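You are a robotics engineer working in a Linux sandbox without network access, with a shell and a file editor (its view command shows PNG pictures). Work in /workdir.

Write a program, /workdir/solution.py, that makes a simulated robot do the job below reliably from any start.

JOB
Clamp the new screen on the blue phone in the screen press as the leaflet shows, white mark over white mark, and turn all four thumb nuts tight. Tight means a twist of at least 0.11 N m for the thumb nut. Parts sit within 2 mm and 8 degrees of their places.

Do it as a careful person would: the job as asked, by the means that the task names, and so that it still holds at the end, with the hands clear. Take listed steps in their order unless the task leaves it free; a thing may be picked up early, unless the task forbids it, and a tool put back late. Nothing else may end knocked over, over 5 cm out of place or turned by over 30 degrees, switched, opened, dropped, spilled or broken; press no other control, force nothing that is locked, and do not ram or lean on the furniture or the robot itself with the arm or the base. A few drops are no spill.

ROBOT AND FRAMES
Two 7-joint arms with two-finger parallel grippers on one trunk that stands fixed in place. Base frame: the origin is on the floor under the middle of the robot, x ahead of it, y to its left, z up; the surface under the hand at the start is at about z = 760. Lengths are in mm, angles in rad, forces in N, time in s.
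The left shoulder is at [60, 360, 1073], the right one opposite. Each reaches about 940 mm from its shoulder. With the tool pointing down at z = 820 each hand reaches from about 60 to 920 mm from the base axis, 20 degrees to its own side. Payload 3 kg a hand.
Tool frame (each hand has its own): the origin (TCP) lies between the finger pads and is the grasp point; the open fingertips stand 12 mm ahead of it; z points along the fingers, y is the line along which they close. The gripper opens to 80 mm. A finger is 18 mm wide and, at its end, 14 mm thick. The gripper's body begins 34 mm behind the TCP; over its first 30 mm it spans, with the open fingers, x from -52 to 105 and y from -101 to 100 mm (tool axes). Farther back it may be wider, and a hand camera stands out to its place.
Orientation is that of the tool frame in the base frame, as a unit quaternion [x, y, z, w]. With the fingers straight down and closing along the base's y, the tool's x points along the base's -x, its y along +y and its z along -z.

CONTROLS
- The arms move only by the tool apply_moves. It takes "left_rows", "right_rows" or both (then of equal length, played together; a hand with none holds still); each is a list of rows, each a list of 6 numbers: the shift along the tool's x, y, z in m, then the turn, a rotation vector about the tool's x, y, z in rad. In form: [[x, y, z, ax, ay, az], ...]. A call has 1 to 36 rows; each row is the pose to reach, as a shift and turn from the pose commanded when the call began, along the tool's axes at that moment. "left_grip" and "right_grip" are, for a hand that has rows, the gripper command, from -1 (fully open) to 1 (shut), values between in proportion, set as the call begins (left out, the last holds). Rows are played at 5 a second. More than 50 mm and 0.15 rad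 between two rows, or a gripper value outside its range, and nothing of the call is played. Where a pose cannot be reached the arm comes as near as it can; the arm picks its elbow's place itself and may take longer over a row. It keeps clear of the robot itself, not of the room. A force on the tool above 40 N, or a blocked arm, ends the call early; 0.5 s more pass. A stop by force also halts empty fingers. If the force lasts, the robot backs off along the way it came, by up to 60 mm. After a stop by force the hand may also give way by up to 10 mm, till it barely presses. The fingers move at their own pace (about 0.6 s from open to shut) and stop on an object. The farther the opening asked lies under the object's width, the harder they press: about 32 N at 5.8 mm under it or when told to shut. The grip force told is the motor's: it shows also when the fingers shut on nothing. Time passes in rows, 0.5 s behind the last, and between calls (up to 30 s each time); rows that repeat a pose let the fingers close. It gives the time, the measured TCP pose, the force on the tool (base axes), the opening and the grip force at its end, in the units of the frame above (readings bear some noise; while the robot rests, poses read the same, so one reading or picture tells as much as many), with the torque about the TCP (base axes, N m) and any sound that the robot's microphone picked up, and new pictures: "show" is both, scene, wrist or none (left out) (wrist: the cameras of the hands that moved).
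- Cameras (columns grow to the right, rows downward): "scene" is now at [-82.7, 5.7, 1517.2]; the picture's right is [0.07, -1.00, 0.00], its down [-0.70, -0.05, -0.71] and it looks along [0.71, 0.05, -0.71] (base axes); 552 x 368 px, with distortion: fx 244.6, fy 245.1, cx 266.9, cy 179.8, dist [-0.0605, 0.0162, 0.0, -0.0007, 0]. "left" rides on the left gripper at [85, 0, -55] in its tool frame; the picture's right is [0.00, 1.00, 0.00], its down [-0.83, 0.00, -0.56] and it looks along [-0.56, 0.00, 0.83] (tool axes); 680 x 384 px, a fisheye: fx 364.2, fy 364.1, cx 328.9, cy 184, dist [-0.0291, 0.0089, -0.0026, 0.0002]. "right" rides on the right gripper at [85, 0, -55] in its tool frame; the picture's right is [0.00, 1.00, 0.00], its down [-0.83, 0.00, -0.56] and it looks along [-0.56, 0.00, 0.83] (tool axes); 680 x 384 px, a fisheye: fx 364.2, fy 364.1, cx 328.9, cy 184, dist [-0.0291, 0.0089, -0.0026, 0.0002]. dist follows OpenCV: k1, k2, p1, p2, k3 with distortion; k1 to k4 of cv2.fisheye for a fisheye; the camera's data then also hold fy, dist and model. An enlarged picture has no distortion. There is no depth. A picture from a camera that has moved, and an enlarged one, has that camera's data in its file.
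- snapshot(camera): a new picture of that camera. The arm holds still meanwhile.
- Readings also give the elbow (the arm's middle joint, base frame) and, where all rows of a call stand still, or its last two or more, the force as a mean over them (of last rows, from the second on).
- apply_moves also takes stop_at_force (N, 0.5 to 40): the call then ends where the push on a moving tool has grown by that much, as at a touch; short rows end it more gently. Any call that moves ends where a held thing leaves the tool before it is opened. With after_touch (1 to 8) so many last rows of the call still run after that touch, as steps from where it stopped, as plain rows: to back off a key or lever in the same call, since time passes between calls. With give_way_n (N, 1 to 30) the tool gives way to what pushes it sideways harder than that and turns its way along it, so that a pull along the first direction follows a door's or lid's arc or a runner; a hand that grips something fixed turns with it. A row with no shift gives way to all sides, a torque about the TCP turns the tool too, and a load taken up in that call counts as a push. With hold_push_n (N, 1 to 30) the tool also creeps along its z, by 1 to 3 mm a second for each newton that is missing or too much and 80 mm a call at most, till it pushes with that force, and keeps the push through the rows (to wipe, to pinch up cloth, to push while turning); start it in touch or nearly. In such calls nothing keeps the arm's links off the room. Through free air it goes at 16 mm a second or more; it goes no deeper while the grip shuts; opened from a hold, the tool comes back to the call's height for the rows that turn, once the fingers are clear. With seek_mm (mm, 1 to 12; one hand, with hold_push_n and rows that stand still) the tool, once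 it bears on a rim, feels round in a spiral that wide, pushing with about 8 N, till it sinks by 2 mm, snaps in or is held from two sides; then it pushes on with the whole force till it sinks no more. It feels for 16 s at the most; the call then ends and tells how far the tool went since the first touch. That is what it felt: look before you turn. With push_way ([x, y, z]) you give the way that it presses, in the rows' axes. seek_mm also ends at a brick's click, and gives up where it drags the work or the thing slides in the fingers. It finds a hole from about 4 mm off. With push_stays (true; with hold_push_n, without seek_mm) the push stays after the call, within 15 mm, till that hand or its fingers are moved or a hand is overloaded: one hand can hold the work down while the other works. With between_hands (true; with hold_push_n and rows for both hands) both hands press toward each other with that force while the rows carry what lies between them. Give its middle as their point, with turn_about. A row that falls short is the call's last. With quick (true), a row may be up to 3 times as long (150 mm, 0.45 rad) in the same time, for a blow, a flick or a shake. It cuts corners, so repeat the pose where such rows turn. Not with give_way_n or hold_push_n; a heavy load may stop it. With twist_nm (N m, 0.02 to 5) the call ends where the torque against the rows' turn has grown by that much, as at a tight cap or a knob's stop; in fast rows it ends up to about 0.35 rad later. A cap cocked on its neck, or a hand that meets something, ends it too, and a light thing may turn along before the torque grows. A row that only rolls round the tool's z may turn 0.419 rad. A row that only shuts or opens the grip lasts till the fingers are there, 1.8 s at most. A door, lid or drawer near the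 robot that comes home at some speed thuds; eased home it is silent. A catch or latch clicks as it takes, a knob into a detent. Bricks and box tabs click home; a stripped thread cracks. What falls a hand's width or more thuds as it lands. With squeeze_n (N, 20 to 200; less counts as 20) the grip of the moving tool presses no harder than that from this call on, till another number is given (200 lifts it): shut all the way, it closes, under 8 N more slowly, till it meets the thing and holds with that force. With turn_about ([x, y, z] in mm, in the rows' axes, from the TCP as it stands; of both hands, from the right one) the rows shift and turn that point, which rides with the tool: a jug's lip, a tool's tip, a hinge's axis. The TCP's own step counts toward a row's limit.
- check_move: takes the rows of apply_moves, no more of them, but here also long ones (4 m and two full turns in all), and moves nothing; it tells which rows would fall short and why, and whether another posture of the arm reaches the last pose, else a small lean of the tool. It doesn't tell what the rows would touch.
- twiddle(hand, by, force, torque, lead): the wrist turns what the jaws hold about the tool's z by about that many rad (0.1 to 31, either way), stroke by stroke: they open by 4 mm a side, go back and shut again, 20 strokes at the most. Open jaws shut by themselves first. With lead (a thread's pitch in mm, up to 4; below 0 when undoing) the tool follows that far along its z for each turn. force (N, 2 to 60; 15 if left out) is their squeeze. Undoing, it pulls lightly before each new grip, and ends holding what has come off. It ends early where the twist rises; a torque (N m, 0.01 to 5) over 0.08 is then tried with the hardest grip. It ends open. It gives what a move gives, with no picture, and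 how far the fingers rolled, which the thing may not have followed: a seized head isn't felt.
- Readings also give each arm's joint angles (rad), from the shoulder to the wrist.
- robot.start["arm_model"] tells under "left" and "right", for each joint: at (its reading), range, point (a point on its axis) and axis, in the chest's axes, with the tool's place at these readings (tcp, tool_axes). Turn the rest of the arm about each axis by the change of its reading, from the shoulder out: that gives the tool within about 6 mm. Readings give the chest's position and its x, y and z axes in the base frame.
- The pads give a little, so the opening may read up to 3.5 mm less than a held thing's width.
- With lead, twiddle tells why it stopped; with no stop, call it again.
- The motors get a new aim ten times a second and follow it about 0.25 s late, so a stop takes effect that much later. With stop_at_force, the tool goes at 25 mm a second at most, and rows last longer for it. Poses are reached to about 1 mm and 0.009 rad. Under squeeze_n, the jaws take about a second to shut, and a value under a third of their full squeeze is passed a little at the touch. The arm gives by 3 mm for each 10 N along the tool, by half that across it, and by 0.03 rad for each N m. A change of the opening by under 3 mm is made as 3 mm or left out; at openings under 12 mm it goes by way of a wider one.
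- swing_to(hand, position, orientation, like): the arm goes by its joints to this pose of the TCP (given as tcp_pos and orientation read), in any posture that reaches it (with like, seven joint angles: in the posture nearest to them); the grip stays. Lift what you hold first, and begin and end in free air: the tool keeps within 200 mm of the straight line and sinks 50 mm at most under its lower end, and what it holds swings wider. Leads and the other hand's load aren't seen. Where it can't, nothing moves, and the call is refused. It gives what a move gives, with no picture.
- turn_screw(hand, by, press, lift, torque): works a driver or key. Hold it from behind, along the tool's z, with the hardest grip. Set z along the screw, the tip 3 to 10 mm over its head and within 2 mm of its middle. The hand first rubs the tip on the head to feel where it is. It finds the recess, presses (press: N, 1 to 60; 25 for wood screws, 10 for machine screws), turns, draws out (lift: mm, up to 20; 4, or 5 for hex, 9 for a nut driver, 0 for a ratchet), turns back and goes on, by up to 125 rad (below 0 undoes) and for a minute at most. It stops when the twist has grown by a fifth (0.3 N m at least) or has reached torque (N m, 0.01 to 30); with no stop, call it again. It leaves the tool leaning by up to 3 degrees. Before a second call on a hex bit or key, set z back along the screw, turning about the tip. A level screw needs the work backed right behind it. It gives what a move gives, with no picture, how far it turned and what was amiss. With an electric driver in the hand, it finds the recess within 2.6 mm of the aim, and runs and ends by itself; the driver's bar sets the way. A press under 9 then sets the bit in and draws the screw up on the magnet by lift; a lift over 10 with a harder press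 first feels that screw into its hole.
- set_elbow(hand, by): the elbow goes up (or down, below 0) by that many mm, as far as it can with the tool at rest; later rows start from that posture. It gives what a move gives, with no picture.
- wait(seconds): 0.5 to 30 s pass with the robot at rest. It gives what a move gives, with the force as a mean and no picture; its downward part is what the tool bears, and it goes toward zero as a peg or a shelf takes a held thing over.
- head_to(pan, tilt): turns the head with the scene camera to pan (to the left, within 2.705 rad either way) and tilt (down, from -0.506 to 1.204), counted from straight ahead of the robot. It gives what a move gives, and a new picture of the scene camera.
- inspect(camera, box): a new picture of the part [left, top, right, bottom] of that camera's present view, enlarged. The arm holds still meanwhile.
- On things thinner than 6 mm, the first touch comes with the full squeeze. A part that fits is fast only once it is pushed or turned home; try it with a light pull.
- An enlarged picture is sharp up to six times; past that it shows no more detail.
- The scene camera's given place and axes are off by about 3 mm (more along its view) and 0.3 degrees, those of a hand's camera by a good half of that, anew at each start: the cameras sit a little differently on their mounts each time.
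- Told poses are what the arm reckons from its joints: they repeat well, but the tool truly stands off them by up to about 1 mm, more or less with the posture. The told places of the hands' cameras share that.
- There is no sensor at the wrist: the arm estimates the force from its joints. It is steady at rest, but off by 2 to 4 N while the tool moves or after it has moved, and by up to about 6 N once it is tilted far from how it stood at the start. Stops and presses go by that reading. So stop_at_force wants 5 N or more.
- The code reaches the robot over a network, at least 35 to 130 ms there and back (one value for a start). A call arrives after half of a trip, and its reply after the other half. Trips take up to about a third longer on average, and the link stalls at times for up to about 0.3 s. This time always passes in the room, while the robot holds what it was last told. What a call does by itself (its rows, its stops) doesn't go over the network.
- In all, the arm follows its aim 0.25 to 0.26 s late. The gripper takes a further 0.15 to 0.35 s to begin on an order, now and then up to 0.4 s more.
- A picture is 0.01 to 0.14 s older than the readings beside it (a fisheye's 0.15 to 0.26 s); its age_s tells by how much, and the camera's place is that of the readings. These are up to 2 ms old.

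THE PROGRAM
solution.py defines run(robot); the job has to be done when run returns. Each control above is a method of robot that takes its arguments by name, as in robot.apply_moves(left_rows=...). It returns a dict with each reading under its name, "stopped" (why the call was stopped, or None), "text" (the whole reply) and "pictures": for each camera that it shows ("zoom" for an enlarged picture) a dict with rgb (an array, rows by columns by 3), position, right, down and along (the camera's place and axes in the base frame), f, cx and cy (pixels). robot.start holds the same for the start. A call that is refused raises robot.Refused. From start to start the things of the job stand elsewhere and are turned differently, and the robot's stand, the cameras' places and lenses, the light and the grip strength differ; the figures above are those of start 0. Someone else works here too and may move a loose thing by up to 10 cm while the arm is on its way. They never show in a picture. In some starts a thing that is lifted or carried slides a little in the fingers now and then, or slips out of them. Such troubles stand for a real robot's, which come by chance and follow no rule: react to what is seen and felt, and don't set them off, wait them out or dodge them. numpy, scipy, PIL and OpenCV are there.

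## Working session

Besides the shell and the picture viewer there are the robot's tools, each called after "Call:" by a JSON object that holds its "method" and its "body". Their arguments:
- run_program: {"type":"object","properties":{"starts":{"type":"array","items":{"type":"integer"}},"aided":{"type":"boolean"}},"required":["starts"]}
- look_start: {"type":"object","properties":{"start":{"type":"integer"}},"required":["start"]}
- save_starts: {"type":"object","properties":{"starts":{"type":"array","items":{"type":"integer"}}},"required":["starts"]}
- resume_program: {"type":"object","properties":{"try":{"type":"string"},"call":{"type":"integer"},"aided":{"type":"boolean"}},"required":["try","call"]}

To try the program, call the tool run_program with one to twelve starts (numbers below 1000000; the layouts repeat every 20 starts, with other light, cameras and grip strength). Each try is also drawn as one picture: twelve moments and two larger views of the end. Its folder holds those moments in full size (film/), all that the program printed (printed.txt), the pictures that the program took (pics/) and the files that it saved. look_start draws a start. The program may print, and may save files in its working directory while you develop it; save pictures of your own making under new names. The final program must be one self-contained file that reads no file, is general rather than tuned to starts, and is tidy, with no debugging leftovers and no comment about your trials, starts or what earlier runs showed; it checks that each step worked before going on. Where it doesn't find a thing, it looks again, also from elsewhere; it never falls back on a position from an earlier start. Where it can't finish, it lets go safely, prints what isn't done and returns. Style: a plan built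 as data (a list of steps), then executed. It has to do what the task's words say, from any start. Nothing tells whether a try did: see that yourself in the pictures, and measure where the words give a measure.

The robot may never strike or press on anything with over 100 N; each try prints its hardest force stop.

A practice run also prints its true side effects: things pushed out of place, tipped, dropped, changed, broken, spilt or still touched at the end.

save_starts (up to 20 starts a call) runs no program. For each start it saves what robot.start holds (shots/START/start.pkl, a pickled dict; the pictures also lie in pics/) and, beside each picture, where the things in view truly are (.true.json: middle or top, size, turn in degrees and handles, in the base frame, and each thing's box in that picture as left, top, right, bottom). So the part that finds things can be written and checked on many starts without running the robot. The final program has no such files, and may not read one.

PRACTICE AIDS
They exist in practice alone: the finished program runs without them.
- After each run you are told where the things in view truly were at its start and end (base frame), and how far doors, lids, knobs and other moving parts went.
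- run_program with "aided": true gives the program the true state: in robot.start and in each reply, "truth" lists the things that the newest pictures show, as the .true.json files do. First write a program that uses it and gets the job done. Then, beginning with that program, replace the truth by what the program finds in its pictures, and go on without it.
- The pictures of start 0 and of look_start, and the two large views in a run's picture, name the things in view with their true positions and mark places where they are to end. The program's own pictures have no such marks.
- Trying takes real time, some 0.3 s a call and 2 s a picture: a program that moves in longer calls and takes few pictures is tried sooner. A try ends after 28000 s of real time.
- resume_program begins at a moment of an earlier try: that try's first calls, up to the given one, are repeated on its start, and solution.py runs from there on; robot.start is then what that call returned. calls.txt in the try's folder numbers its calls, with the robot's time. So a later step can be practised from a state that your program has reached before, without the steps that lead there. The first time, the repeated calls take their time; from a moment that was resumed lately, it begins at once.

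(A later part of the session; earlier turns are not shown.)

```bash
cd /workdir && cat src/f_job.py
```

```text
# ---------------------------------------------------------------------------------------- the job

Load = namedtuple("Load", "hand part grip")
TRAVEL_Z = 890
PARK = (380, 440, 1050)
SCAN_Z = 1010
PLAY = 0.6
PITCH = 1.0
TORQUE = 0.145
TURNING_YAW = {"left": -0.8, "right": 0.0}
NUT_SET = PRESS.STUD_TOP - 4
PRESS_STAYS = (1, 1, 0.5, 0.003, 0.003, 0.01)


def raised(stance, z):
    return np.array([*stance[:2], max(stance[2], z), *stance[3:]])


class Job:
    """The steps of the plan, and what they share."""

    def __init__(self, robot):
        self.robot = robot
        self.hands = {side: Hand(robot, side) for side in ("left", "right")}
        self.out = set(self.hands.values())
        self.scene = self.load = self.missing = None

    # ------------------------------------------------------------------------------------ moving

    def route(self, hand, goal):
        """The stances that lead to a goal above everything and around the leaflet."""
        if self.scene is None:
            return [goal]
        up, over = (raised(stance, TRAVEL_Z + 70 * norm(stance[4:])) for stance in (hand.aim, goal))
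        safe_x = self.scene.leaflet[0, 3] - 90
        around = [np.array([min(stance[0], safe_x), *stance[1:]]) for stance in (up, over)]
        routes = [[up, over, goal], [up, *around, over, goal]]
        if self.load is None and norm(goal[:3] - hand.aim[:3]) < 120:
            routes.insert(0, [goal])
        boxes = self.scene.obstacles() + self.scene.supports()

        def clearance(stances):
            return min(room(tool_at(stance), hand.opening, boxes) for stance in between([hand.aim, *stances], 20, 0.2))

        best = max(routes, key=lambda stances: min(clearance(stances), 5))
        return [stance for stance, last in zip(best, [hand.aim, *best]) if norm(stance - last) > 0] or [goal]

    def handiest(self, place):
        return min(self.hands.values(), key=lambda hand: hand.strain(hand.upright(place)) + (hand not in self.out))

    def travel(self, hand, tool, opening=None):
        self.park(self.out - {hand})
        self.out.add(hand)
        hand.go(*self.route(hand, hand.stance_for(tool)), opening=opening)

    def park(self, hands):
        for hand in sorted(hands, key=lambda hand: hand.side):
            hand.go(*self.route(hand, np.array([PARK[0], hand.sign * PARK[1], PARK[2], 0, 0, 0])))
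            self.out.discard(hand)

    def step_back(self, hand, opening=None):
        """Open the fingers, if asked, and draw them straight back."""
        if opening is not None:
            hand.grip(opening)
        hand.go(stance_of(backed(tool_at(hand.aim), STAND_OFF), hand.aim[3]))

    # ------------------------------------------------------------------------------------ looking

    def survey(self):
        """Find the board, the press, the leaflet and the loose parts with the head camera."""
        self.park(self.out)
        lens = self.robot.head_to(pan=0, tilt=0.9)["pictures"]["scene"]
        views = []
        for x, y in product((370, 690), (-360, 30, 420)):
            corners = carry(inv(camera_of(lens)), grid((x - 165, x + 165), (y - 200, y + 200), BOARD_Z))
            picture = self.robot.inspect(camera="scene", box=zoom_box(lens, corners))["pictures"]["zoom"]
            views.append(View(picture["rgb"], camera_of(picture), picture["f"], (picture["cx"], picture["cy"])))
        bench = (220, -560), (900, 620), BOARD_Z + 4
        seen = find_board(from_above(views, *bench))
        if seen.support < 0.4:
            raise Setback("the board is not to be seen")
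        board = self.scene.board if self.scene else level(seen.place, TABLE_Z)
        for view in views:
            view.camera = board @ inv(seen.place) @ view.camera
        top = from_above(views, *bench)
        press = find_press(top, board)
        if self.scene is None:
            if press.support < 0.5:
                raise Setback("the press is not to be seen")
            self.scene = Scene(board, find_leaflet(top, board).place, level(press.place, BOARD_Z))
        elif press.support > 0.5 and norm((press.place - self.scene.press)[:2, 3]) > 5:
            self.scene.press = level(press.place, self.scene.press[2, 3])
        self.scene.renew(find_things(top, self.scene))
        dbg("survey", round(seen.support, 2), round(press.support, 2), [t.part.name[-5:] for t in self.scene.loose])  # DBG

    def calibrate(self, side):
        """Learn how a hand's camera sits by looking at the press from three sides."""
        hand, scene = self.hands[side], self.scene
        first = not any(other.calibrated for other in self.hands.values())
        tools, views, places = [], [], []
        hand.camera_error = np.zeros(6)
        for turn in (0, 1.57, 3.0):
            above = pose(scene.press[:3, 3] + 140 * Z, -hand.sign * turn * Z) @ pose(-12 * X) @ DOWN
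            self.travel(hand, above, opening=0)
            view = hand.look(Box(scene.press, (-62, -94, PRESS.DECK), (62, 94, PRESS.STUD_TOP - 15)))
            guesses = [scene.press @ pose(z * Z, angle * Z) for z in (-8, 0, 8) for angle in (-0.02, 0, 0.02)]
            fit = locate(view, PRESS, guesses, [21 * X, 21 * Y], 1.5, (5, 5, 8, 0.01, 0.01, 0.03))
            if fit.support < 0.55:
                raise Setback(f"the {side} camera does not see the press")
            tools, views, places = tools + [hand.tool], views + [view], places + [fit.place]

        seen_z = np.mean([place[2, 3] for place in places])
        z = seen_z if first and abs(seen_z - scene.press[2, 3]) > 5 else scene.press[2, 3]
        terms = np.vstack([np.c_[-tool[:3, :3], X, Y] for tool in tools])
        rough = np.linalg.lstsq(terms, np.concatenate([place[:3, 3] - z * Z for place in places]), rcond=None)[0]

        def unpack(x):
            press = pose((*rough[3:], z), heading(places[0]) * Z) @ pose((*x[6:8], 0), x[8:])
            return x[:6] + (*rough[:3], 0, 0, 0), press

        def model(x):
            error, press = unpack(x)
            return press, [hand.camera(tool, view.camera[:3, :3], error) for tool, view in zip(tools, views)]

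        x, support = align(views, PRESS, model, (3, 3, 3, 0.005, 0.005, 0.005, 3, 3, 0.002, 0.002, 0.02), 1.5)
        if support < 0.55:
            raise Setback(f"the {side} camera's views of the press do not agree")
        hand.camera_error, press = unpack(x)
        dbg("calibrate", side, round(support, 2), hand.camera_error[:3], hand.camera_error[3:] * 1000, show(press))  # DBG
        if first:
            scene.shift(pose((press - scene.press)[:3, 3]))
        scene.press, hand.calibrated = level(press, z), True

    def press_in(self, view, *blockers):
        """The place of the press, which is loose, in a picture that shows it."""
        view = view.behind(*self.scene.stack(), *blockers)
        fit = locate(view, PRESS, [self.scene.press], [4 * X, 4 * Y], 1, PRESS_STAYS)
        if fit.support < 0.55:
            guesses = [self.scene.press @ pose(turn=angle * Z) for angle in np.linspace(-0.15, 0.15, 15)]
            fit = locate(view, PRESS, guesses, [20 * X, 20 * Y], 1.3, PRESS_STAYS)
        dbg("  press", round(fit.support, 2), show(fit.place), pic=(view, [(PRESS, fit.place)]))  # DBG
        if fit.support < 0.45:
            raise Setback("the press is not where it was")
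        return fit.place

    def follow_press(self, hand, *blockers):
        """Take a picture of the press and note where it is now. Returns the picture and the fitted place."""
        view = hand.look(Box(self.scene.press, (-56, -88, PRESS.DECK), (56, 88, PRESS.STUD_TOP)))
        press = self.press_in(view, *blockers)
        self.scene.press = level(press, self.scene.press[2, 3])
        return view, press

    def looks_aside(self, hand, thing, tool):
        """Pictures of a thing from either side of the tool's pose, the easier side first."""
        scene = self.scene
        above = pose((*thing.place[:2, 3], max(TRAVEL_Z, thing.place[2, 3] + 90)), hand.stance_for(tool)[3] * Z) @ DOWN

        def effort(at):
            return hand.strain(at) + crowding(scene, at, 80) + at[0, 3] / 1000

        sides = sorted((above @ pose(y * Y) for y in (-55, 55)), key=effort)
        for aside in sides[:1 + int(effort(sides[1]) < np.inf)]:
            self.travel(hand, aside, opening=min(80, thing.part.size[1] + 10))
            yield hand.look(thing.box(35), [] if scene.in_press(thing) else [PRESS.box(scene.press)])

    def scan(self, part, point):
        """Look around a point with a hand camera for more parts of a kind. Returns whether any were found."""
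        scene = self.scene
        above = pose((max(point[0] - 55, 360), point[1], SCAN_Z))
        region = Box(pose((*point[:2], BOARD_Z)), (-120, -140, 0), (180, 140, 40))
        hand, views = self.handiest(above), []
        for y in (-50, 50):
            self.travel(hand, above @ pose(y * Y) @ DOWN, opening=80)
            views.append(hand.look(region, [LEAFLET.box(scene.leaflet)]))
        listed = len(scene.loose)
        for fit in find_fallen(views, part, region):
            dbg("scan", part.name, round(fit.support, 2), show(fit.place), scene.is_new(views, part, fit), pic=fit.support > 0.5 and (views[1], [(part, fit.place)]))  # DBG
            if scene.is_new(views, part, fit):
                scene.loose.append(Thing(part, fit.place))
        return len(scene.loose) > listed

    def seek(self, part):
        """Look for a part of which none is listed: from the head, then with a hand all along the bench."""
        self.survey()
        points = [self.scene.press[:3, 3], *carry(self.scene.board, grid([-30], (-110, 110, -330, 330), 0))]
        if not self.scene.spare(part) and not any(self.scan(part, point) for point in points):
            raise Setback(f"no {part.name} is to be found")

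    # ------------------------------------------------------------------------------------ taking

    def choose(self, part, seat):
        """A loose part of this kind, a hand for it, and a grasp."""

        def effort(pair):
            thing, hand = pair
            tool = hand.upright(thing.place)
            return (hand.strain(tool) + norm(hand.from_shoulder(tool)) / 200 + (hand not in self.out) +
                    (0 if seat is None else hand.strain(hand.upright(seat))) +
                    20 * thing.failures.total() + 10 * thing.failures[hand] - 100 * self.scene.in_press(thing))

        for thing, hand in sorted(product(self.scene.spare(part), self.hands.values()), key=effort):
            for grasp in grasps(self.scene, hand, thing, seat)[:1]:
                return thing, hand, grasp
        return None

    def measure(self, hand, thing, tool):
        """A first look at a thing, from beside the tool's pose. Its close neighbours are measured too."""
        part, scene = thing.part, self.scene
        guesses = postures(part, level(thing.place, thing.place[2, 3]), (-6, 0, 6)) + [thing.place]
        if part.symmetry == 1:
            guesses += [guess @ pose(turn=np.pi * Z) for guess in guesses]
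        for view in self.looks_aside(hand, thing, tool):
            fit = locate(view, part, guesses, [14 * X, 14 * Y], 1.3, LYING_ANYHOW)
            dbg("look1", part.name, hand.side, round(fit.support, 2), show(fit.place), pic=(view, [(part, fit.place)]))  # DBG
            if fit.support > 0.65:
                break
        else:
            self.miss(thing)
        thing.place = fit.place
        for other in scene.loose:
            if other is not thing and thing.box().distance(other.box().skin(10)).min() < 30:
                fit = locate(view, other.part, postures(other.part, other.place, (0,)), [6 * X, 6 * Y], 1.3, LYING_FLAT)
                other.place = fit.place if fit.support > 0.8 else other.place
        return view

    def miss(self, thing):
        self.scene.loose.remove(thing)
        self.missing = thing
        raise Setback(f"the {thing.part.name} is not where it was")

    def reachable_grasp(self, hand, thing, seat):
        for grasp in grasps(self.scene, hand, thing, seat):
            way = self.route(hand, hand.stance_for(backed(grasp.tool, STAND_OFF)))
            if hand.can_follow(way + [hand.stance_for(grasp.tool)]):
                return grasp
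        return None

    def take(self, thing, hand, grasp, seat):
        """Measure a thing in two looks, grasp it and lift it, unless the looks leave no way to grasp it."""
        part, scene = thing.part, self.scene
        thing.failures[hand] += 1
        first_view = self.measure(hand, thing, grasp.tool)
        if not (grasp := self.reachable_grasp(hand, thing, seat)):
            return
        self.travel(hand, backed(grasp.tool, STAND_OFF), opening=grasp.opening)
        view = hand.look(thing.box(12))
        fit = refine([first_view, view], part, thing.place, LYING_ANYHOW, 3)
        dbg("look2", round(fit.support, 2), show(fit.place), pic=(view, [(part, fit.place)]))  # DBG
        if fit.support < 0.6:
            self.miss(thing)
        thing.place = fit.place
        if not (grasp := self.reachable_grasp(hand, thing, seat)):
            return
        self.travel(hand, backed(grasp.tool, STAND_OFF - 10), opening=grasp.opening)
        dbg("grasp", hand.stance_for(grasp.tool), grasp.opening, "hold", stance_of(inv(thing.place) @ grasp.tool, 0),  # DBG
            "room", round(room(grasp.tool, grasp.opening, scene.obstacles(thing)), 1))  # DBG
        if hand.feel_to(hand.stance_for(grasp.tool)) > 1.5:
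            self.step_back(hand)
            raise Setback(f"the fingers met something on the way to the {part.name}")
        hand.grip(0)
        if not hand.has(part):
            self.step_back(hand, grasp.opening)
            raise Setback(f"the fingers missed the {part.name}")
        grip = inv(hand.tool) @ thing.place
        self.load = Load(hand, part, pose(-carry(grip, (part.height + part.collar) / 2 * Z)[1] * Y) @ grip)
        scene.loose.remove(thing)
        if thing.place[2, 3] > scene.board[2, 3] + 11 and slope(thing.place) < 0.03 and not scene.in_press(thing):
            scene.risers.append(Box(thing.place, (*5 - part.size[:2] / 2, -8), (*part.size[:2] / 2 - 5, 0)))
        dbg("gripped", hand.opening, hand.force)  # DBG
        self.step_back(hand)

    def drag(self, hand, thing, place):
        """Slide a thing to a place close by, with the fingertips pressing lightly on its top."""
        top = hand.upright(thing.place @ pose((thing.part.height - thing.part.sunk) * Z))

        def effort(tool):
            return hand.strain(tool) + crowding(self.scene, tool, 4, thing)

        tool = min((top @ pose(turn=angle * Z) for angle in (0, 0.5, -0.5, 1, -1, 1.5)), key=effort)
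        if effort(tool) == np.inf:
            raise Setback(f"the fingers find no room at the {thing.part.name}")
        self.travel(hand, backed(tool, 25), opening=4)
        hand.grip(4)
        hand.feel_to(hand.stance_for(backed(tool, 2)))
        pressing = backed(tool, -2.5)
        hand.go(hand.stance_for(pressing), step=1)
        hand.go(hand.stance_for(pose((*(place - thing.place)[:2, 3], 0)) @ pressing), step=2)
        hand.rest()
        dbg("dragged", (place - thing.place)[:2, 3], hand.force)  # DBG
        thing.place = place
        self.step_back(hand)

    def make_room(self, part):
        """Drag a part that is too hemmed in to be grasped a little way into the open."""
        thing = min(self.scene.spare(part), key=lambda thing: thing.failures.total())
        hand = self.handiest(thing.place)
        thing.failures[hand] += 1
        self.measure(hand, thing, hand.upright(thing.place))
        if not grasps(self.scene, hand, thing, None):
            self.drag(hand, thing, roomier(self.scene, thing))

    def fetch(self, part, seat):
        """Get a part into a hand that reaches the seat, by way of the other hand if need be."""
        for _ in range(6):
            if self.load:
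                break
            if not self.scene.spare(part):
                self.seek(part)
            elif choice := self.choose(part, seat):
                self.take(*choice, seat)
            elif choice := self.choose(part, None):
                self.take(*choice, None)
                if self.load:
                    self.put_aside(self.hands.values())
            else:
                self.make_room(part)
        if not self.load:
            raise Setback(f"no {part.name} can be grasped")

    # ------------------------------------------------------------------------------------ laying

    def best_pose(self, seat):
        """Of the equal ways to seat the load, the one that suits the arm best."""
        hand, part, grip = self.load

        def effort(place):
            tool = pose(8 * Z) @ place @ inv(grip)
            turn = abs(hand.stance_for(tool)[3] - hand.aim[3])
            return hand.strain(tool) + min(crowding(self.scene, tool, hand.opening + 8), 50) + 0.3 * turn

        return min(alike(part, seat), key=effort)

    def see_load(self):
        """Measure how the load sits in the fingers. Returns whether it was seen."""
        hand, part, grip = self.load
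        view = hand.look(part.box(hand.tool @ grip, 8))
        place = hand.tool @ grip
        kept = locate(view, part, [place], [5 * hand.tool[:3, 0]], 0.7, (1.5, 1.5, 0.4, 0.03, 0.015, 0.15))
        spans = [12 * hand.tool[:3, 0], 6 * hand.tool[:3, 2]]
        square = hand.tool @ frame(grip[:3, 3], (DOWN @ level(DOWN @ grip, 0))[:3, :3])
        tips = [pose(turn=angle * (inv(base) @ hand.tool)[:3, 1]) for base in (place, square)
                for angle in np.linspace(-0.3, 0.3, 11)]
        slid = locate(view, part, [base @ tip for base, tip in zip([place] * 11 + [square] * 11, tips)], spans, 1, LYING_ANYHOW)
        fit = slid if slid.support > kept.support + 0.08 else kept
        dbg("  load", round(kept.support, 2), delta(inv(place) @ kept.place), "|", round(slid.support, 2), delta(inv(place) @ slid.place), pic=(view, [(part, fit.place)]))  # DBG
        if not hand.has(part):
            raise Setback(f"the {part.name} has slipped out of the fingers")
        if fit.support > 0.45:
            self.load = Load(hand, part, inv(hand.tool) @ fit.place)
        return fit.support > 0.45

    def lowest(self, tool, hand):
        """The tool's pose, raised as far as the fingertips need to stay clear of what lies below."""
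        for rise in np.arange(-0.3, 9, 0.4):
            if min(room(pose(rise * Z) @ tool, hand.opening + spare, self.scene.supports()) for spare in (2, 9)) > 0.3:
                break
        return pose(rise * Z) @ tool

    def let_go(self):
        hand, part, grip = self.load
        thing, self.load = Thing(part, hand.tool @ grip), None
        self.scene.loose.append(thing)
        self.step_back(hand, part.size[1] + 8)
        return thing

    def put_aside(self, hands):
        """Leave the load on a free spot of the board."""
        hand, part, grip = self.load
        tool = self.best_pose(free_spot(self.scene, hands, part)) @ inv(grip)
        self.travel(hand, pose(STAND_OFF * Z) @ tool)
        hand.feel_to(hand.stance_for(self.lowest(tool, hand)), slow=15)
        self.let_go()

    def set_in(self, seat):
        """Bring the load over its seat in the press, line it up by sight, lower it and let go."""
        hand, part, scene = self.load.hand, self.load.part, self.scene
        seat = inv(scene.press) @ self.best_pose(scene.press @ seat)
        guide = PRESS.STUD_TOP + 4 if part in (BAR, WASHER, NUT) else PRESS.PIN_TOP

        def tool_for(press, height):
            place = press @ pose((height - seat[2, 3]) * Z) @ seat
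            return place @ inv(self.load.grip)

        self.travel(hand, tool_for(scene.press, PRESS.STUD_TOP + 10))
        if guide < PRESS.STUD_TOP and hand.feel_to(hand.stance_for(tool_for(scene.press, guide + 6)), slow=1):
            self.step_back(hand)
            raise Setback(f"the {part.name} met something above the press")
        for _ in range(5):
            if not self.see_load():
                break
            held = hand.tool @ self.load.grip
            _, press = self.follow_press(hand, part.box(held))
            if not part.symmetry:
                seat = seat @ pose(turn=heading(inv(press @ seat) @ held) * Z)
            hover = hand.stance_for(tool_for(press, guide + 6))
            change = hover - hand.aim
            hand.go(hover, step=10)
            dbg("  hover", change[:3], change[3:] * 1000)  # DBG
            if norm(change[:3]) < 3 and norm(change[3:]) < 0.04:
                goal = hand.stance_for(self.lowest(tool_for(press, seat[2, 3] + (part is SCREEN)), hand))
                short = hand.feel_to(goal, slow=12)
                dbg("  down", round(short, 1), (hand.stance - goal)[:3], hand.force)  # DBG
                if part is SCREEN and not short:
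                    hand.settle(goal)
                    dbg("  settled", (hand.stance - goal)[:4], hand.force)  # DBG
                if short < 2.5:
                    return self.let_go()
                hand.go(hover)
        self.put_aside([hand])
        raise Setback(f"the {part.name} does not go into its seat")

    def check(self, hand, thing, seat):
        """Measure a thing that was just let go, from a second place too if it seems amiss."""
        part, scene = thing.part, self.scene
        views = [hand.look(part.box(scene.press @ seat, 22))]
        near = min(alike(part, scene.press @ seat), key=lambda place: abs(heading(inv(place) @ thing.place)))
        guess = near if part.symmetry else level(thing.place, near[2, 3])
        fit = locate(views[0], part, [guess], [2 * X, 2 * Y], 0.7, (1.5, 1.5, 1, 0.02, 0.015, 0.1))
        if part in (PHONE, SCREEN):
            scene.press = level(self.press_in(views[0], part.box(fit.place)), scene.press[2, 3])
        sideways, height = misfit(part, fit.place, scene.press @ seat)
        dbg("check", round(fit.support, 2), delta(inv(scene.press @ seat) @ fit.place), round(height, 2), pic=(views[0], [(part, fit.place)]))  # DBG
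        dbg("      ", truth(self, part.name.split()[-1], near=scene.press))  # DBG
        if fit.support < 0.55 or sideways > 1.5 or height > 3:
            views.append(next(self.looks_aside(hand, thing, hand.tool)))
            fit = refine(views, part, fit.place, LYING_ANYHOW, 2)
            dbg("check2", round(fit.support, 2), delta(inv(scene.press @ seat) @ fit.place), pic=(views[1], [(part, fit.place)]))  # DBG
        if fit.support < 0.5:
            self.miss(thing)
        thing.place = fit.place

    def lay(self, part, x, y, z, angle=0.0):
        """Put a part into the press at this place in the press's frame. Only the screen has no guides."""
        scene = self.scene
        seat = level(scene.laid[-1].place, z) if part is SCREEN else pose((x, y, z), angle * Z)
        for _ in range(5):
            place = scene.press @ seat
            thing = next((thing for thing in scene.spare(part) if max(misfit(part, thing.place, place)) < 3.5), None)
            if thing is None:
                self.fetch(part, place)
                self.check(self.load.hand, self.set_in(seat), seat)
            elif part is SCREEN and misfit(part, thing.place, place)[0] > 1.6:
                hand = self.handiest(place)
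                self.drag(hand, thing, place)
                self.check(hand, thing, seat)
            else:
                play = np.clip((thing.place - place)[:2, 3], -PLAY, PLAY)
                scene.loose.remove(thing)
                scene.laid.append(Thing(part, inv(scene.press) @ pose((*play, 0)) @ place))
                return
        raise Setback(f"the {part.name} does not sit well")

    # ------------------------------------------------------------------------------------ screwing

    def nut_on(self, stud):
        return min((thing for thing in self.scene.laid if thing.part is NUT),
                   key=lambda thing: norm(thing.place[:2, 3] - stud))

    def reach_nut(self, stud):
        """Measure how high the nut stands on a stud, and bring the open fingers around it."""
        scene, nut = self.scene, self.nut_on(stud)
        hand = self.handiest(scene.press @ nut.place)
        yaw = pose(turn=TURNING_YAW[hand.side] * Z)[:3, :3]
        above = frame(carry(scene.press @ nut.place, (STAND_OFF + 20) * Z), yaw) @ DOWN
        self.travel(hand, above, opening=NUT.size[1] + 9)
        view, press = self.follow_press(hand)
        guesses = [press @ pose((*stud, nut.place[2, 3]), k * np.pi / 18 * Z) for k in range(3)]
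        fit = locate(view, NUT, guesses, [6 * Z], 0.7, (0.4, 0.4, 2, 0.02, 0.02, 0.2))
        dbg("nut", stud, round(fit.support, 2), delta(inv(press) @ fit.place), round(nut.turns, 2), pic=(view, [(NUT, fit.place)]))  # DBG
        if fit.support < 0.55:
            raise Setback("a thumb nut is not to be seen on its stud")
        nut.place = pose((*stud, (inv(press) @ fit.place)[2, 3]))
        goal = hand.stance_for(frame(carry(press @ nut.place, (NUT.collar + 3 + TIP) * Z), yaw) @ DOWN)
        hand.go(raised(goal, goal[2] + 20))
        if hand.feel_to(goal) > 1.5:
            self.step_back(hand)
            raise Setback("the fingers met something at a thumb nut")
        hand.grip(NUT.size[1] + 9, squeeze=200)
        return hand

    def run_down(self, stud, turns):
        """Turn the nut on a stud till it has made so many turns in all. Returns whether it got tight first."""
        nut = self.nut_on(stud)
        hand, stopped = self.reach_nut(stud), None
        while not stopped and (angle := 2 * np.pi * (turns - nut.turns)) > 0.5:
            reply = self.robot.twiddle(hand=hand.side, by=angle, force=15, torque=TORQUE, lead=PITCH)
            hand.take_over(reply)
            dbg("twiddle", round(angle, 1), reply["fingers rolled"], reply["strokes"], reply["stopped"], hand.stance, reply["clock"])  # DBG
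            stopped = reply["stopped"]
            nut.turns += max(float(reply["fingers rolled"]), 0.1) / (2 * np.pi)
        self.step_back(hand)
        if stopped and "torque" not in stopped:
            raise Setback(f"a thumb nut could not be turned: {stopped}")
        return bool(stopped)

    def stands_tight(self, stud):
        """Give a nut up to one more turn. Returns whether it took the torque almost at once."""
        nut = self.nut_on(stud)
        before = nut.turns
        return self.run_down(stud, before + 1) and nut.turns - before < 0.2

    def tighten(self, studs, washer_top):
        """Go round the nuts, till none gives any more; each must then stand on its washer."""
        if not any(all([self.stands_tight(stud) for stud in studs]) for _ in range(8)):
            raise Setback("the thumb nuts do not get tight")
        if any(self.nut_on(stud).place[2, 3] > washer_top + 2.5 for stud in studs):
            raise Setback("a thumb nut has jammed above its washer")

    # ------------------------------------------------------------------------------------ mishaps

    def recover(self):
        """Take stock after a setback: look for what has gone missing, or else survey the bench anew."""
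        if self.load:
            hand, part, grip = self.load
            hand.grip(0)
            if not hand.has(part):
                self.load, self.missing = None, Thing(part, hand.tool @ grip)
        missing, self.missing = self.missing, None
        if not (missing and self.scan(missing.part, missing.place[:3, 3])):
            self.survey()

    def finish(self):
        """Put down whatever is held and draw both hands back."""
        if self.load and self.load.hand.has(self.load.part):
            self.put_aside([self.load.hand])
        self.park(self.out)
```

```bash
cd /workdir && cat src/d_hand.py src/g_plan.py src/e_planner.py
```

```text
# ---------------------------------------------------------------------------------------- hands

DOWN = np.diag([-1.0, 1.0, -1.0, 1.0])
TIP = 12
SQUEEZE = 20
GUARD = 6


def tool_at(stance):
    """A stance is x, y, z, the unwrapped yaw, and the lean about the base's x and y."""
    return pose(stance[:3], (*stance[4:], 0)) @ pose(turn=stance[3] * Z) @ DOWN


def stance_of(tool, near_yaw):
    axis = np.cross(-Z, tool[:3, 2])
    lean = axis / np.sinc(np.arcsin(min(norm(axis), 1)) / np.pi)
    yaw = heading(pose(turn=-lean) @ tool @ DOWN)
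    return np.array([*tool[:3, 3], near_yaw + wrap(yaw - near_yaw), *lean[:2]])


def between(stances, step, turn):
    """The stances after the first, with as many put between them as the step and the turn ask for."""
    path = []
    for start, end in zip(stances, stances[1:]):
        change = end - start
        count = max(1, int(np.ceil(max(norm(change[:3]) / step, (abs(change[3]) + norm(change[4:])) / turn))))
        path += [start + change * (k + 1) / count for k in range(count)]
    return path


def finger_boxes(tool, opening):
    sections = ((9, 15, -6, TIP), (10, 21, -16, -6), (10, 27, -45, -16))
    return [Box(tool @ pose(turn=turn * Z), (-x, opening / 2, low), (x, opening / 2 + thick, high))
            for turn in (0, np.pi) for x, thick, low, high in sections]


@lru_cache(maxsize=None)
def hand_skin(opening):
    """Points all over the fingers, the gripper's body, its camera and the wrist, in the tool's frame."""
    body = (((-22, -90, -40), (22, 90, -33)), ((-22, -98, -45), (22, 98, -40)), ((-22, -102, -105), (22, 102, -45)),
            ((-52, -15, -82), (-22, 15, -45)), ((22, -14, -85), (108, 14, -47)))
    return np.vstack([box.skin(4) for box in finger_boxes(pose(), opening)] +
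                     [Box(pose(), low, high).skin(12) for low, high in body] +
                     [Box(pose(), (-50, -50, -260), (50, 50, -105)).skin(35)])


def room(tool, opening, boxes):
    """How far the hand keeps from the nearest of the boxes."""
    points = carry(tool, hand_skin(round(opening)))
    low, high = points.min(0) - 12, points.max(0) + 12
    near = [box for box in boxes if (box.low < high).all() and (box.high > low).all()]
    inside = [points[((points > box.low - 12) & (points < box.high + 12)).all(1)] for box in near]
    return min([12.0] + [box.distance(some).min() for box, some in zip(near, inside) if len(some)])


def camera_of(picture):
    return frame(picture["position"], np.c_[picture["right"], picture["down"], picture["along"]])


def zoom_box(lens, points):
    """The box of a camera's picture that holds these points, which are given in the camera's frame."""
    off_axis = np.maximum(norm(points[:, :2], axis=1), 1e-9)
    if lens.get("model") == "fisheye":
        radius, terms = np.minimum(np.arctan2(off_axis, points[:, 2]), 1.3), lens["dist"]
    else:
        radius, terms = off_axis / points[:, 2], lens["dist"][:2]
    radius = radius * np.polyval([*terms[::-1], 1], radius ** 2)
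    at = lens["f"] * points[:, :2] * (radius / off_axis)[:, None] + (lens["cx"], lens["cy"])
    size = np.array(lens["rgb"].shape[1::-1])
    low, high = np.clip(at.min(0), 0, size - 20), np.clip(at.max(0), 20, size)
    return [int(v) for v in (*low, *np.maximum(high, low + 20))]


class Hand:
    """One arm with its gripper and its camera."""

    def __init__(self, robot, side):
        self.robot, self.side, self.sign = robot, side, 1 if side == "left" else -1
        self.read(robot.start)
        self.aim = self.stance
        self.lens = robot.start["pictures"][side]
        self.mount = inv(self.tool) @ camera_of(self.lens)
        self.camera_error = np.zeros(6)
        self.calibrated = False
        self.steady = False

    def read(self, reply):
        axes = Rotation.from_quat(reply[f"{self.side}_orientation"]).as_matrix()
        self.tool = frame(reply[f"{self.side}_tcp_pos"], axes)
        self.opening = reply[f"{self.side}_gripper_width"]
        self.force = np.array(reply[f"{self.side}_wrist_force"])
        self.stance = stance_of(self.tool, self.bearing(self.tool) + self.sign * reply[f"{self.side}_joint angles"][6])

    def take_over(self, reply):
        """Go on from wherever a call has left the tool."""
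        self.read(reply)
        self.aim, self.steady = self.stance, False

    def has(self, part):
        return -4 < self.opening - part.size[1] < 2

    def from_shoulder(self, tool):
        return carry(tool, -210 * Z)[:2] - (60, 360 * self.sign)

    def bearing(self, tool):
        return np.arctan2(*self.from_shoulder(tool)[::-1])

    def easy_yaw(self, tool):
        """The yaw that puts the wrist in the middle of its range."""
        return self.bearing(tool) - self.sign * np.pi / 4

    def stance_for(self, tool):
        return stance_of(tool, self.easy_yaw(tool))

    def upright(self, place):
        """The easiest pose of the tool over a place."""
        tool = pose(place[:3, 3] + TIP * Z) @ DOWN
        return frame(tool[:3, 3], (pose(turn=self.easy_yaw(tool) * Z) @ DOWN)[:3, :3])

    def strain(self, tool):
        """Zero for a pose that is easy to reach, growing toward the arm's limits."""
        reach, roll = norm(self.from_shoulder(tool)), abs(self.stance_for(tool)[3] - self.easy_yaw(tool))
        if not 270 < reach < 830 or roll > 2.8:
            return np.inf
        return max(0, reach - 740) / 15 + max(0, 360 - reach) / 15 + 10 * max(0, roll - 2.2)

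    def rows(self, start, stances):
        steps = [inv(tool_at(start)) @ tool_at(stance) for stance in stances]
        return [[float(v) for v in (*step[:3, 3] / 1000, *turn_of(step))] for step in steps]

    def can_follow(self, stances):
        path = between([self.aim, *stances], 400, 1.2)
        reply = self.robot.check_move(**{f"{self.side}_rows": self.rows(self.aim, path)})
        return "fall short" not in reply["text"]

    def move(self, stances, step=40, opening=None, **options):
        """Go through the stances. Returns why the move was stopped, or None."""
        if opening is not None:
            options[f"{self.side}_grip"] = float(np.clip(1 - opening / 40, -1, 1))
        path = between([self.aim, *stances], step, 0.14)
        while path:
            count = sum(1 for _ in takewhile(lambda stance: abs(stance[3] - self.aim[3]) < 2.9, path[:36]))
            reply = self.robot.apply_moves(**{f"{self.side}_rows": self.rows(self.aim, path[:count])}, **options)
            self.take_over(reply)
            goal, path = path[count - 1], path[count:]
            if reply["stopped"] or "out of reach" in reply["text"]:
                return reply["stopped"] or "the pose is out of reach"
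            self.aim = goal
        return None

    def go(self, *stances, **options):
        stopped = self.move(stances, **options)
        if stopped:
            raise Setback(f"the {self.side} arm was stopped: {stopped}")

    def feel_to(self, stance, slow=8):
        """Go straight to a stance under the force guard, the last mm slowly. Returns how far it fell short."""
        length = norm(stance[:3] - self.aim[:3])
        early = between([self.aim, stance + (self.aim - stance) * slow / length], 5, 0.1) if length > slow else []
        late = between([(early or [self.aim])[-1], stance], 2, 0.1)
        stopped = self.move(early + late, stop_at_force=GUARD)
        return norm(self.stance[:3] - stance[:3]) if stopped else 0.0

    def rest(self):
        """Let the arm come to rest, and bring the reckoned aim toward what it then reads."""
        if not self.steady:
            self.read(self.robot.wait(seconds=0.5))
            self.aim = self.aim + 0.2 * (self.stance - self.aim)
            self.steady = True

    def settle(self, stance):
        """Nudge the tool sideways till it reads as asked."""
        for _ in range(8):
            self.rest()
            miss = stance - self.stance
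            if norm(miss[:2]) + 60 * abs(miss[3]) < 0.4:
                break
            self.go(self.aim + miss * (0.6, 0.6, 0, 0.6, 0, 0))

    def grip(self, opening, squeeze=SQUEEZE):
        """Open or shut the fingers and wait till they stand."""
        self.move([self.aim] * 2, opening=opening, squeeze_n=squeeze)
        for _ in range(4):
            before, self.steady = self.opening, False
            self.rest()
            if abs(self.opening - before) < 0.6:
                break

    def camera(self, tool, told_axes, error):
        """The true pose of the camera whose axes were told, given the error of its mount."""
        turn = tool[:3, :3] @ pose(turn=error[3:])[:3, :3] @ tool[:3, :3].T
        return frame(carry(tool, self.mount[:3, 3] + error[:3]), turn @ told_axes)

    def look(self, box, blockers=()):
        """An enlarged picture of a box."""
        self.rest()
        corners = carry(inv(self.tool @ self.mount), box.corners())
        picture = self.robot.inspect(camera=self.side, box=zoom_box(self.lens, corners))["pictures"]["zoom"]
        camera = self.camera(self.tool, camera_of(picture)[:3, :3], self.camera_error)
        blockers = finger_boxes(self.tool, self.opening) + list(blockers)
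        return View(picture["rgb"], camera, picture["f"], (picture["cx"], picture["cy"]), blockers)


# ---------------------------------------------------------------------------------------- the plan

Step = namedtuple("Step", "name action arguments")
ATTEMPTS = 5
LENGTHWISE = np.pi / 2
BED_Z = PRESS.DECK
PHONE_Z = BED_Z + BED_PAD.height
SCREEN_Z = PHONE_Z + PHONE.height
CUSHION_Z = SCREEN_Z + SCREEN.height - 0.5
PLATE_Z = CUSHION_Z + CUSHION.height
BAR_Z = PLATE_Z + PLATE.height
WASHER_Z = BAR_Z + BAR.height
NUT_Z = WASHER_Z + WASHER.height
CROSSWISE = {"far left": (43, 40), "near right": (-43, -40), "far right": (43, -40), "near left": (-43, 40)}

PLAN = [
    Step("survey the bench", Job.survey, ()),
    Step("calibrate the right camera", Job.calibrate, ("right",)),
    Step("calibrate the left camera", Job.calibrate, ("left",)),
    Step("lay the bed pad", Job.lay, (BED_PAD, 0, 0, BED_Z, LENGTHWISE)),
    Step("lay the phone", Job.lay, (PHONE, 0, 0, PHONE_Z, LENGTHWISE)),
    Step("lay the screen, mark over mark", Job.lay, (SCREEN, 0, 0, SCREEN_Z, LENGTHWISE)),
    Step("lay the cushion pad", Job.lay, (CUSHION, 0, 0, CUSHION_Z, LENGTHWISE)),
    Step("lay the press plate", Job.lay, (PLATE, 0, 0, PLATE_Z, LENGTHWISE)),
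    Step("lay the right bar", Job.lay, (BAR, 0, -40, BAR_Z)),
    Step("lay the left bar", Job.lay, (BAR, 0, 40, BAR_Z)),
    *(Step(f"lay the {name} washer", Job.lay, (WASHER, *stud, WASHER_Z)) for name, stud in CROSSWISE.items()),
    *(Step(f"set the {name} nut on its stud", Job.lay, (NUT, *stud, NUT_SET)) for name, stud in CROSSWISE.items()),
    *(Step(f"run the {name} nut down to {turns} turns", Job.run_down, (stud, turns))
      for turns in (3, 4.5) for name, stud in CROSSWISE.items()),
    Step("tighten the nuts crosswise", Job.tighten, (list(CROSSWISE.values()), NUT_Z)),
]


def attempt(job, action, *arguments):
    """Do one thing. Returns whether it worked."""
    try:
        action(job, *arguments)
    except (Setback, job.robot.Refused) as setback:
        print(f"Setback: {setback}.")
        return False
    return True


def run(robot):
    robot = Spy(robot)  # DBG
    job = Job(robot)
    job = resumed(robot) or job  # DBG
    for number, step in enumerate(PLAN):
        if number < FIRST: continue  # DBG
        dbg("==", number, step.name, save_state(job, number))  # DBG
        if not any((k == 0 or attempt(job, Job.recover)) and attempt(job, step.action, *step.arguments)
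                   for k in range(ATTEMPTS)):
            print(f"Not done: {step.name}, and the {len(PLAN) - number - 1} steps after it.")
            break
    else:
        print("The screen is clamped and all four nuts are tight.")
    attempt(job, Job.finish)


# ---------------------------------------------------------------------------------------- grasps

Grasp = namedtuple("Grasp", "tool opening")
STAND_OFF = 50


def backed(tool, distance):
    return tool @ pose(-distance * Z)


def alike(part, seat):
    """The poses in which a part sits in its seat equally well."""
    count = part.symmetry or 12
    return [seat @ pose(turn=k * 2 * np.pi / count * Z) for k in range(count)]


def holds(part):
    """The ways to hold a part across its width, as a drawback and the tool's pose in the part's frame."""
    if part.symmetry:
        turns, pitches = (0, np.pi), (0, -0.3, 0.3)
        shifts, leans = (0, -7, 7, -14, 14, -21, 21), (0, -0.05, 0.05, -0.09, 0.09, -0.14, 0.14, -0.2, 0.2)
    else:
        turns, pitches = np.arange(24) * np.pi / 12, (0, -0.2, 0.2, -0.4, 0.4)
        shifts, leans = (0, -3.5, 3.5), (0, -0.15, 0.15)
    for turn, pitch, shift, lean in product(turns, pitches, shifts, leans):
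        for rise in (0, 1.5, 3, -1.5):
            tips = part.collar + 1.2 + rise
            if tips + abs(lean) * part.size[1] / 2 <= part.height - 2:
                drawback = abs(shift) * (0.12 if part.symmetry else 1) + 25 * abs(lean) + 10 * abs(pitch) + 0.7 * abs(rise)
                aim = pose(turn=turn * Z) @ pose((shift, 0, tips)) @ DOWN @ pose(turn=(lean, pitch, 0))
                yield drawback, backed(aim, TIP)


def crowding(scene, tool, opening, besides=None):
    """Zero where the hand has plenty of room, infinite where it would touch something."""
    if room(tool, opening, scene.supports()) < 0.3:
        return np.inf
    gap = room(tool, opening, scene.obstacles(besides))
    return np.inf if gap < 1 else max(0, 7 - gap) ** 2 / 4


def grasps(scene, hand, thing, seat):
    """The few best grasps with which the hand can take a thing and bring it to the seat."""
    part, options, found = thing.part, [], []
    for drawback, hold in holds(part):
        tool = thing.place @ hold
        drawback += hand.strain(tool) + 0.4 * abs(hand.stance_for(tool)[3] - hand.aim[3])
        if seat is not None and drawback < np.inf:
            drawback += min(hand.strain(place @ hold) for place in alike(part, seat)[::1 if part.symmetry else 4])
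        options += [(drawback + cramped, Grasp(tool, part.size[1] + spare)) for spare, cramped in ((10, 0), (5, 2))]
    for drawback, grasp in sorted(options, key=lambda option: option[0]):
        if drawback == np.inf or len(found) >= 3 and drawback > found[2][0]:
            break
        for distance in (0, 12, STAND_OFF):
            if drawback < np.inf:
                drawback += crowding(scene, backed(grasp.tool, distance), grasp.opening, thing) / (1 + distance / 6)
        if drawback < np.inf:
            found = sorted(found + [(drawback, grasp)], key=lambda option: option[0])
    return [grasp for _, grasp in found[:8]]


def free_spot(scene, hands, part):
    """A place on the board where these hands can leave a part and take it up again."""
    boxes = scene.obstacles() + scene.risers + [PRESS.box(scene.press)]
    reach = part.size[:2] / 2 + (0 if part.symmetry else 15, 15)
    footprint = Box(pose(), (*-reach, 0), (*reach, 1)).skin(8)

    def merit(place):
        gap = min(box.distance(carry(place, footprint)).min() for box in boxes)
        return min(gap, 30) - sum(hand.strain(hand.upright(place)) for hand in hands)

    spots = product(np.arange(-100, 101, 20), np.arange(-260, 261, 20), (0, np.pi / 2))
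    return max((scene.board @ pose((x, y, BOARD.height), turn * Z) for x, y, turn in spots), key=merit)


def roomier(scene, thing):
    """A place close by where a thing has more room around it."""
    boxes = [box for box in scene.obstacles(thing) + scene.supports() if box.high[2] > thing.place[2, 3] + 3]
    waist = carry(thing.place, thing.part.rim[:, :3] - thing.part.height / 2 * Z)

    def merit(shift):
        return min(25, *(box.distance(waist + shift).min() for box in boxes)) - 0.1 * norm(shift)

    return pose(max(((*step, 0) for far in (8, 16, 24, 32) for step in polygon(far, 16)), key=merit)) @ thing.place


def misfit(part, place, seat):
    """How far a part lies from its seat: sideways, and at the most in height."""
    off = inv(seat) @ place
    twist = abs(wrap(heading(off), 2 * np.pi / part.symmetry)) if part.symmetry else 0
    sideways = np.abs(off[:2, 3]).max() if twist < 0.09 else np.inf
    return sideways, np.abs(carry(off, part.foot[:, :3])[:, 2] - part.collar).max()
```

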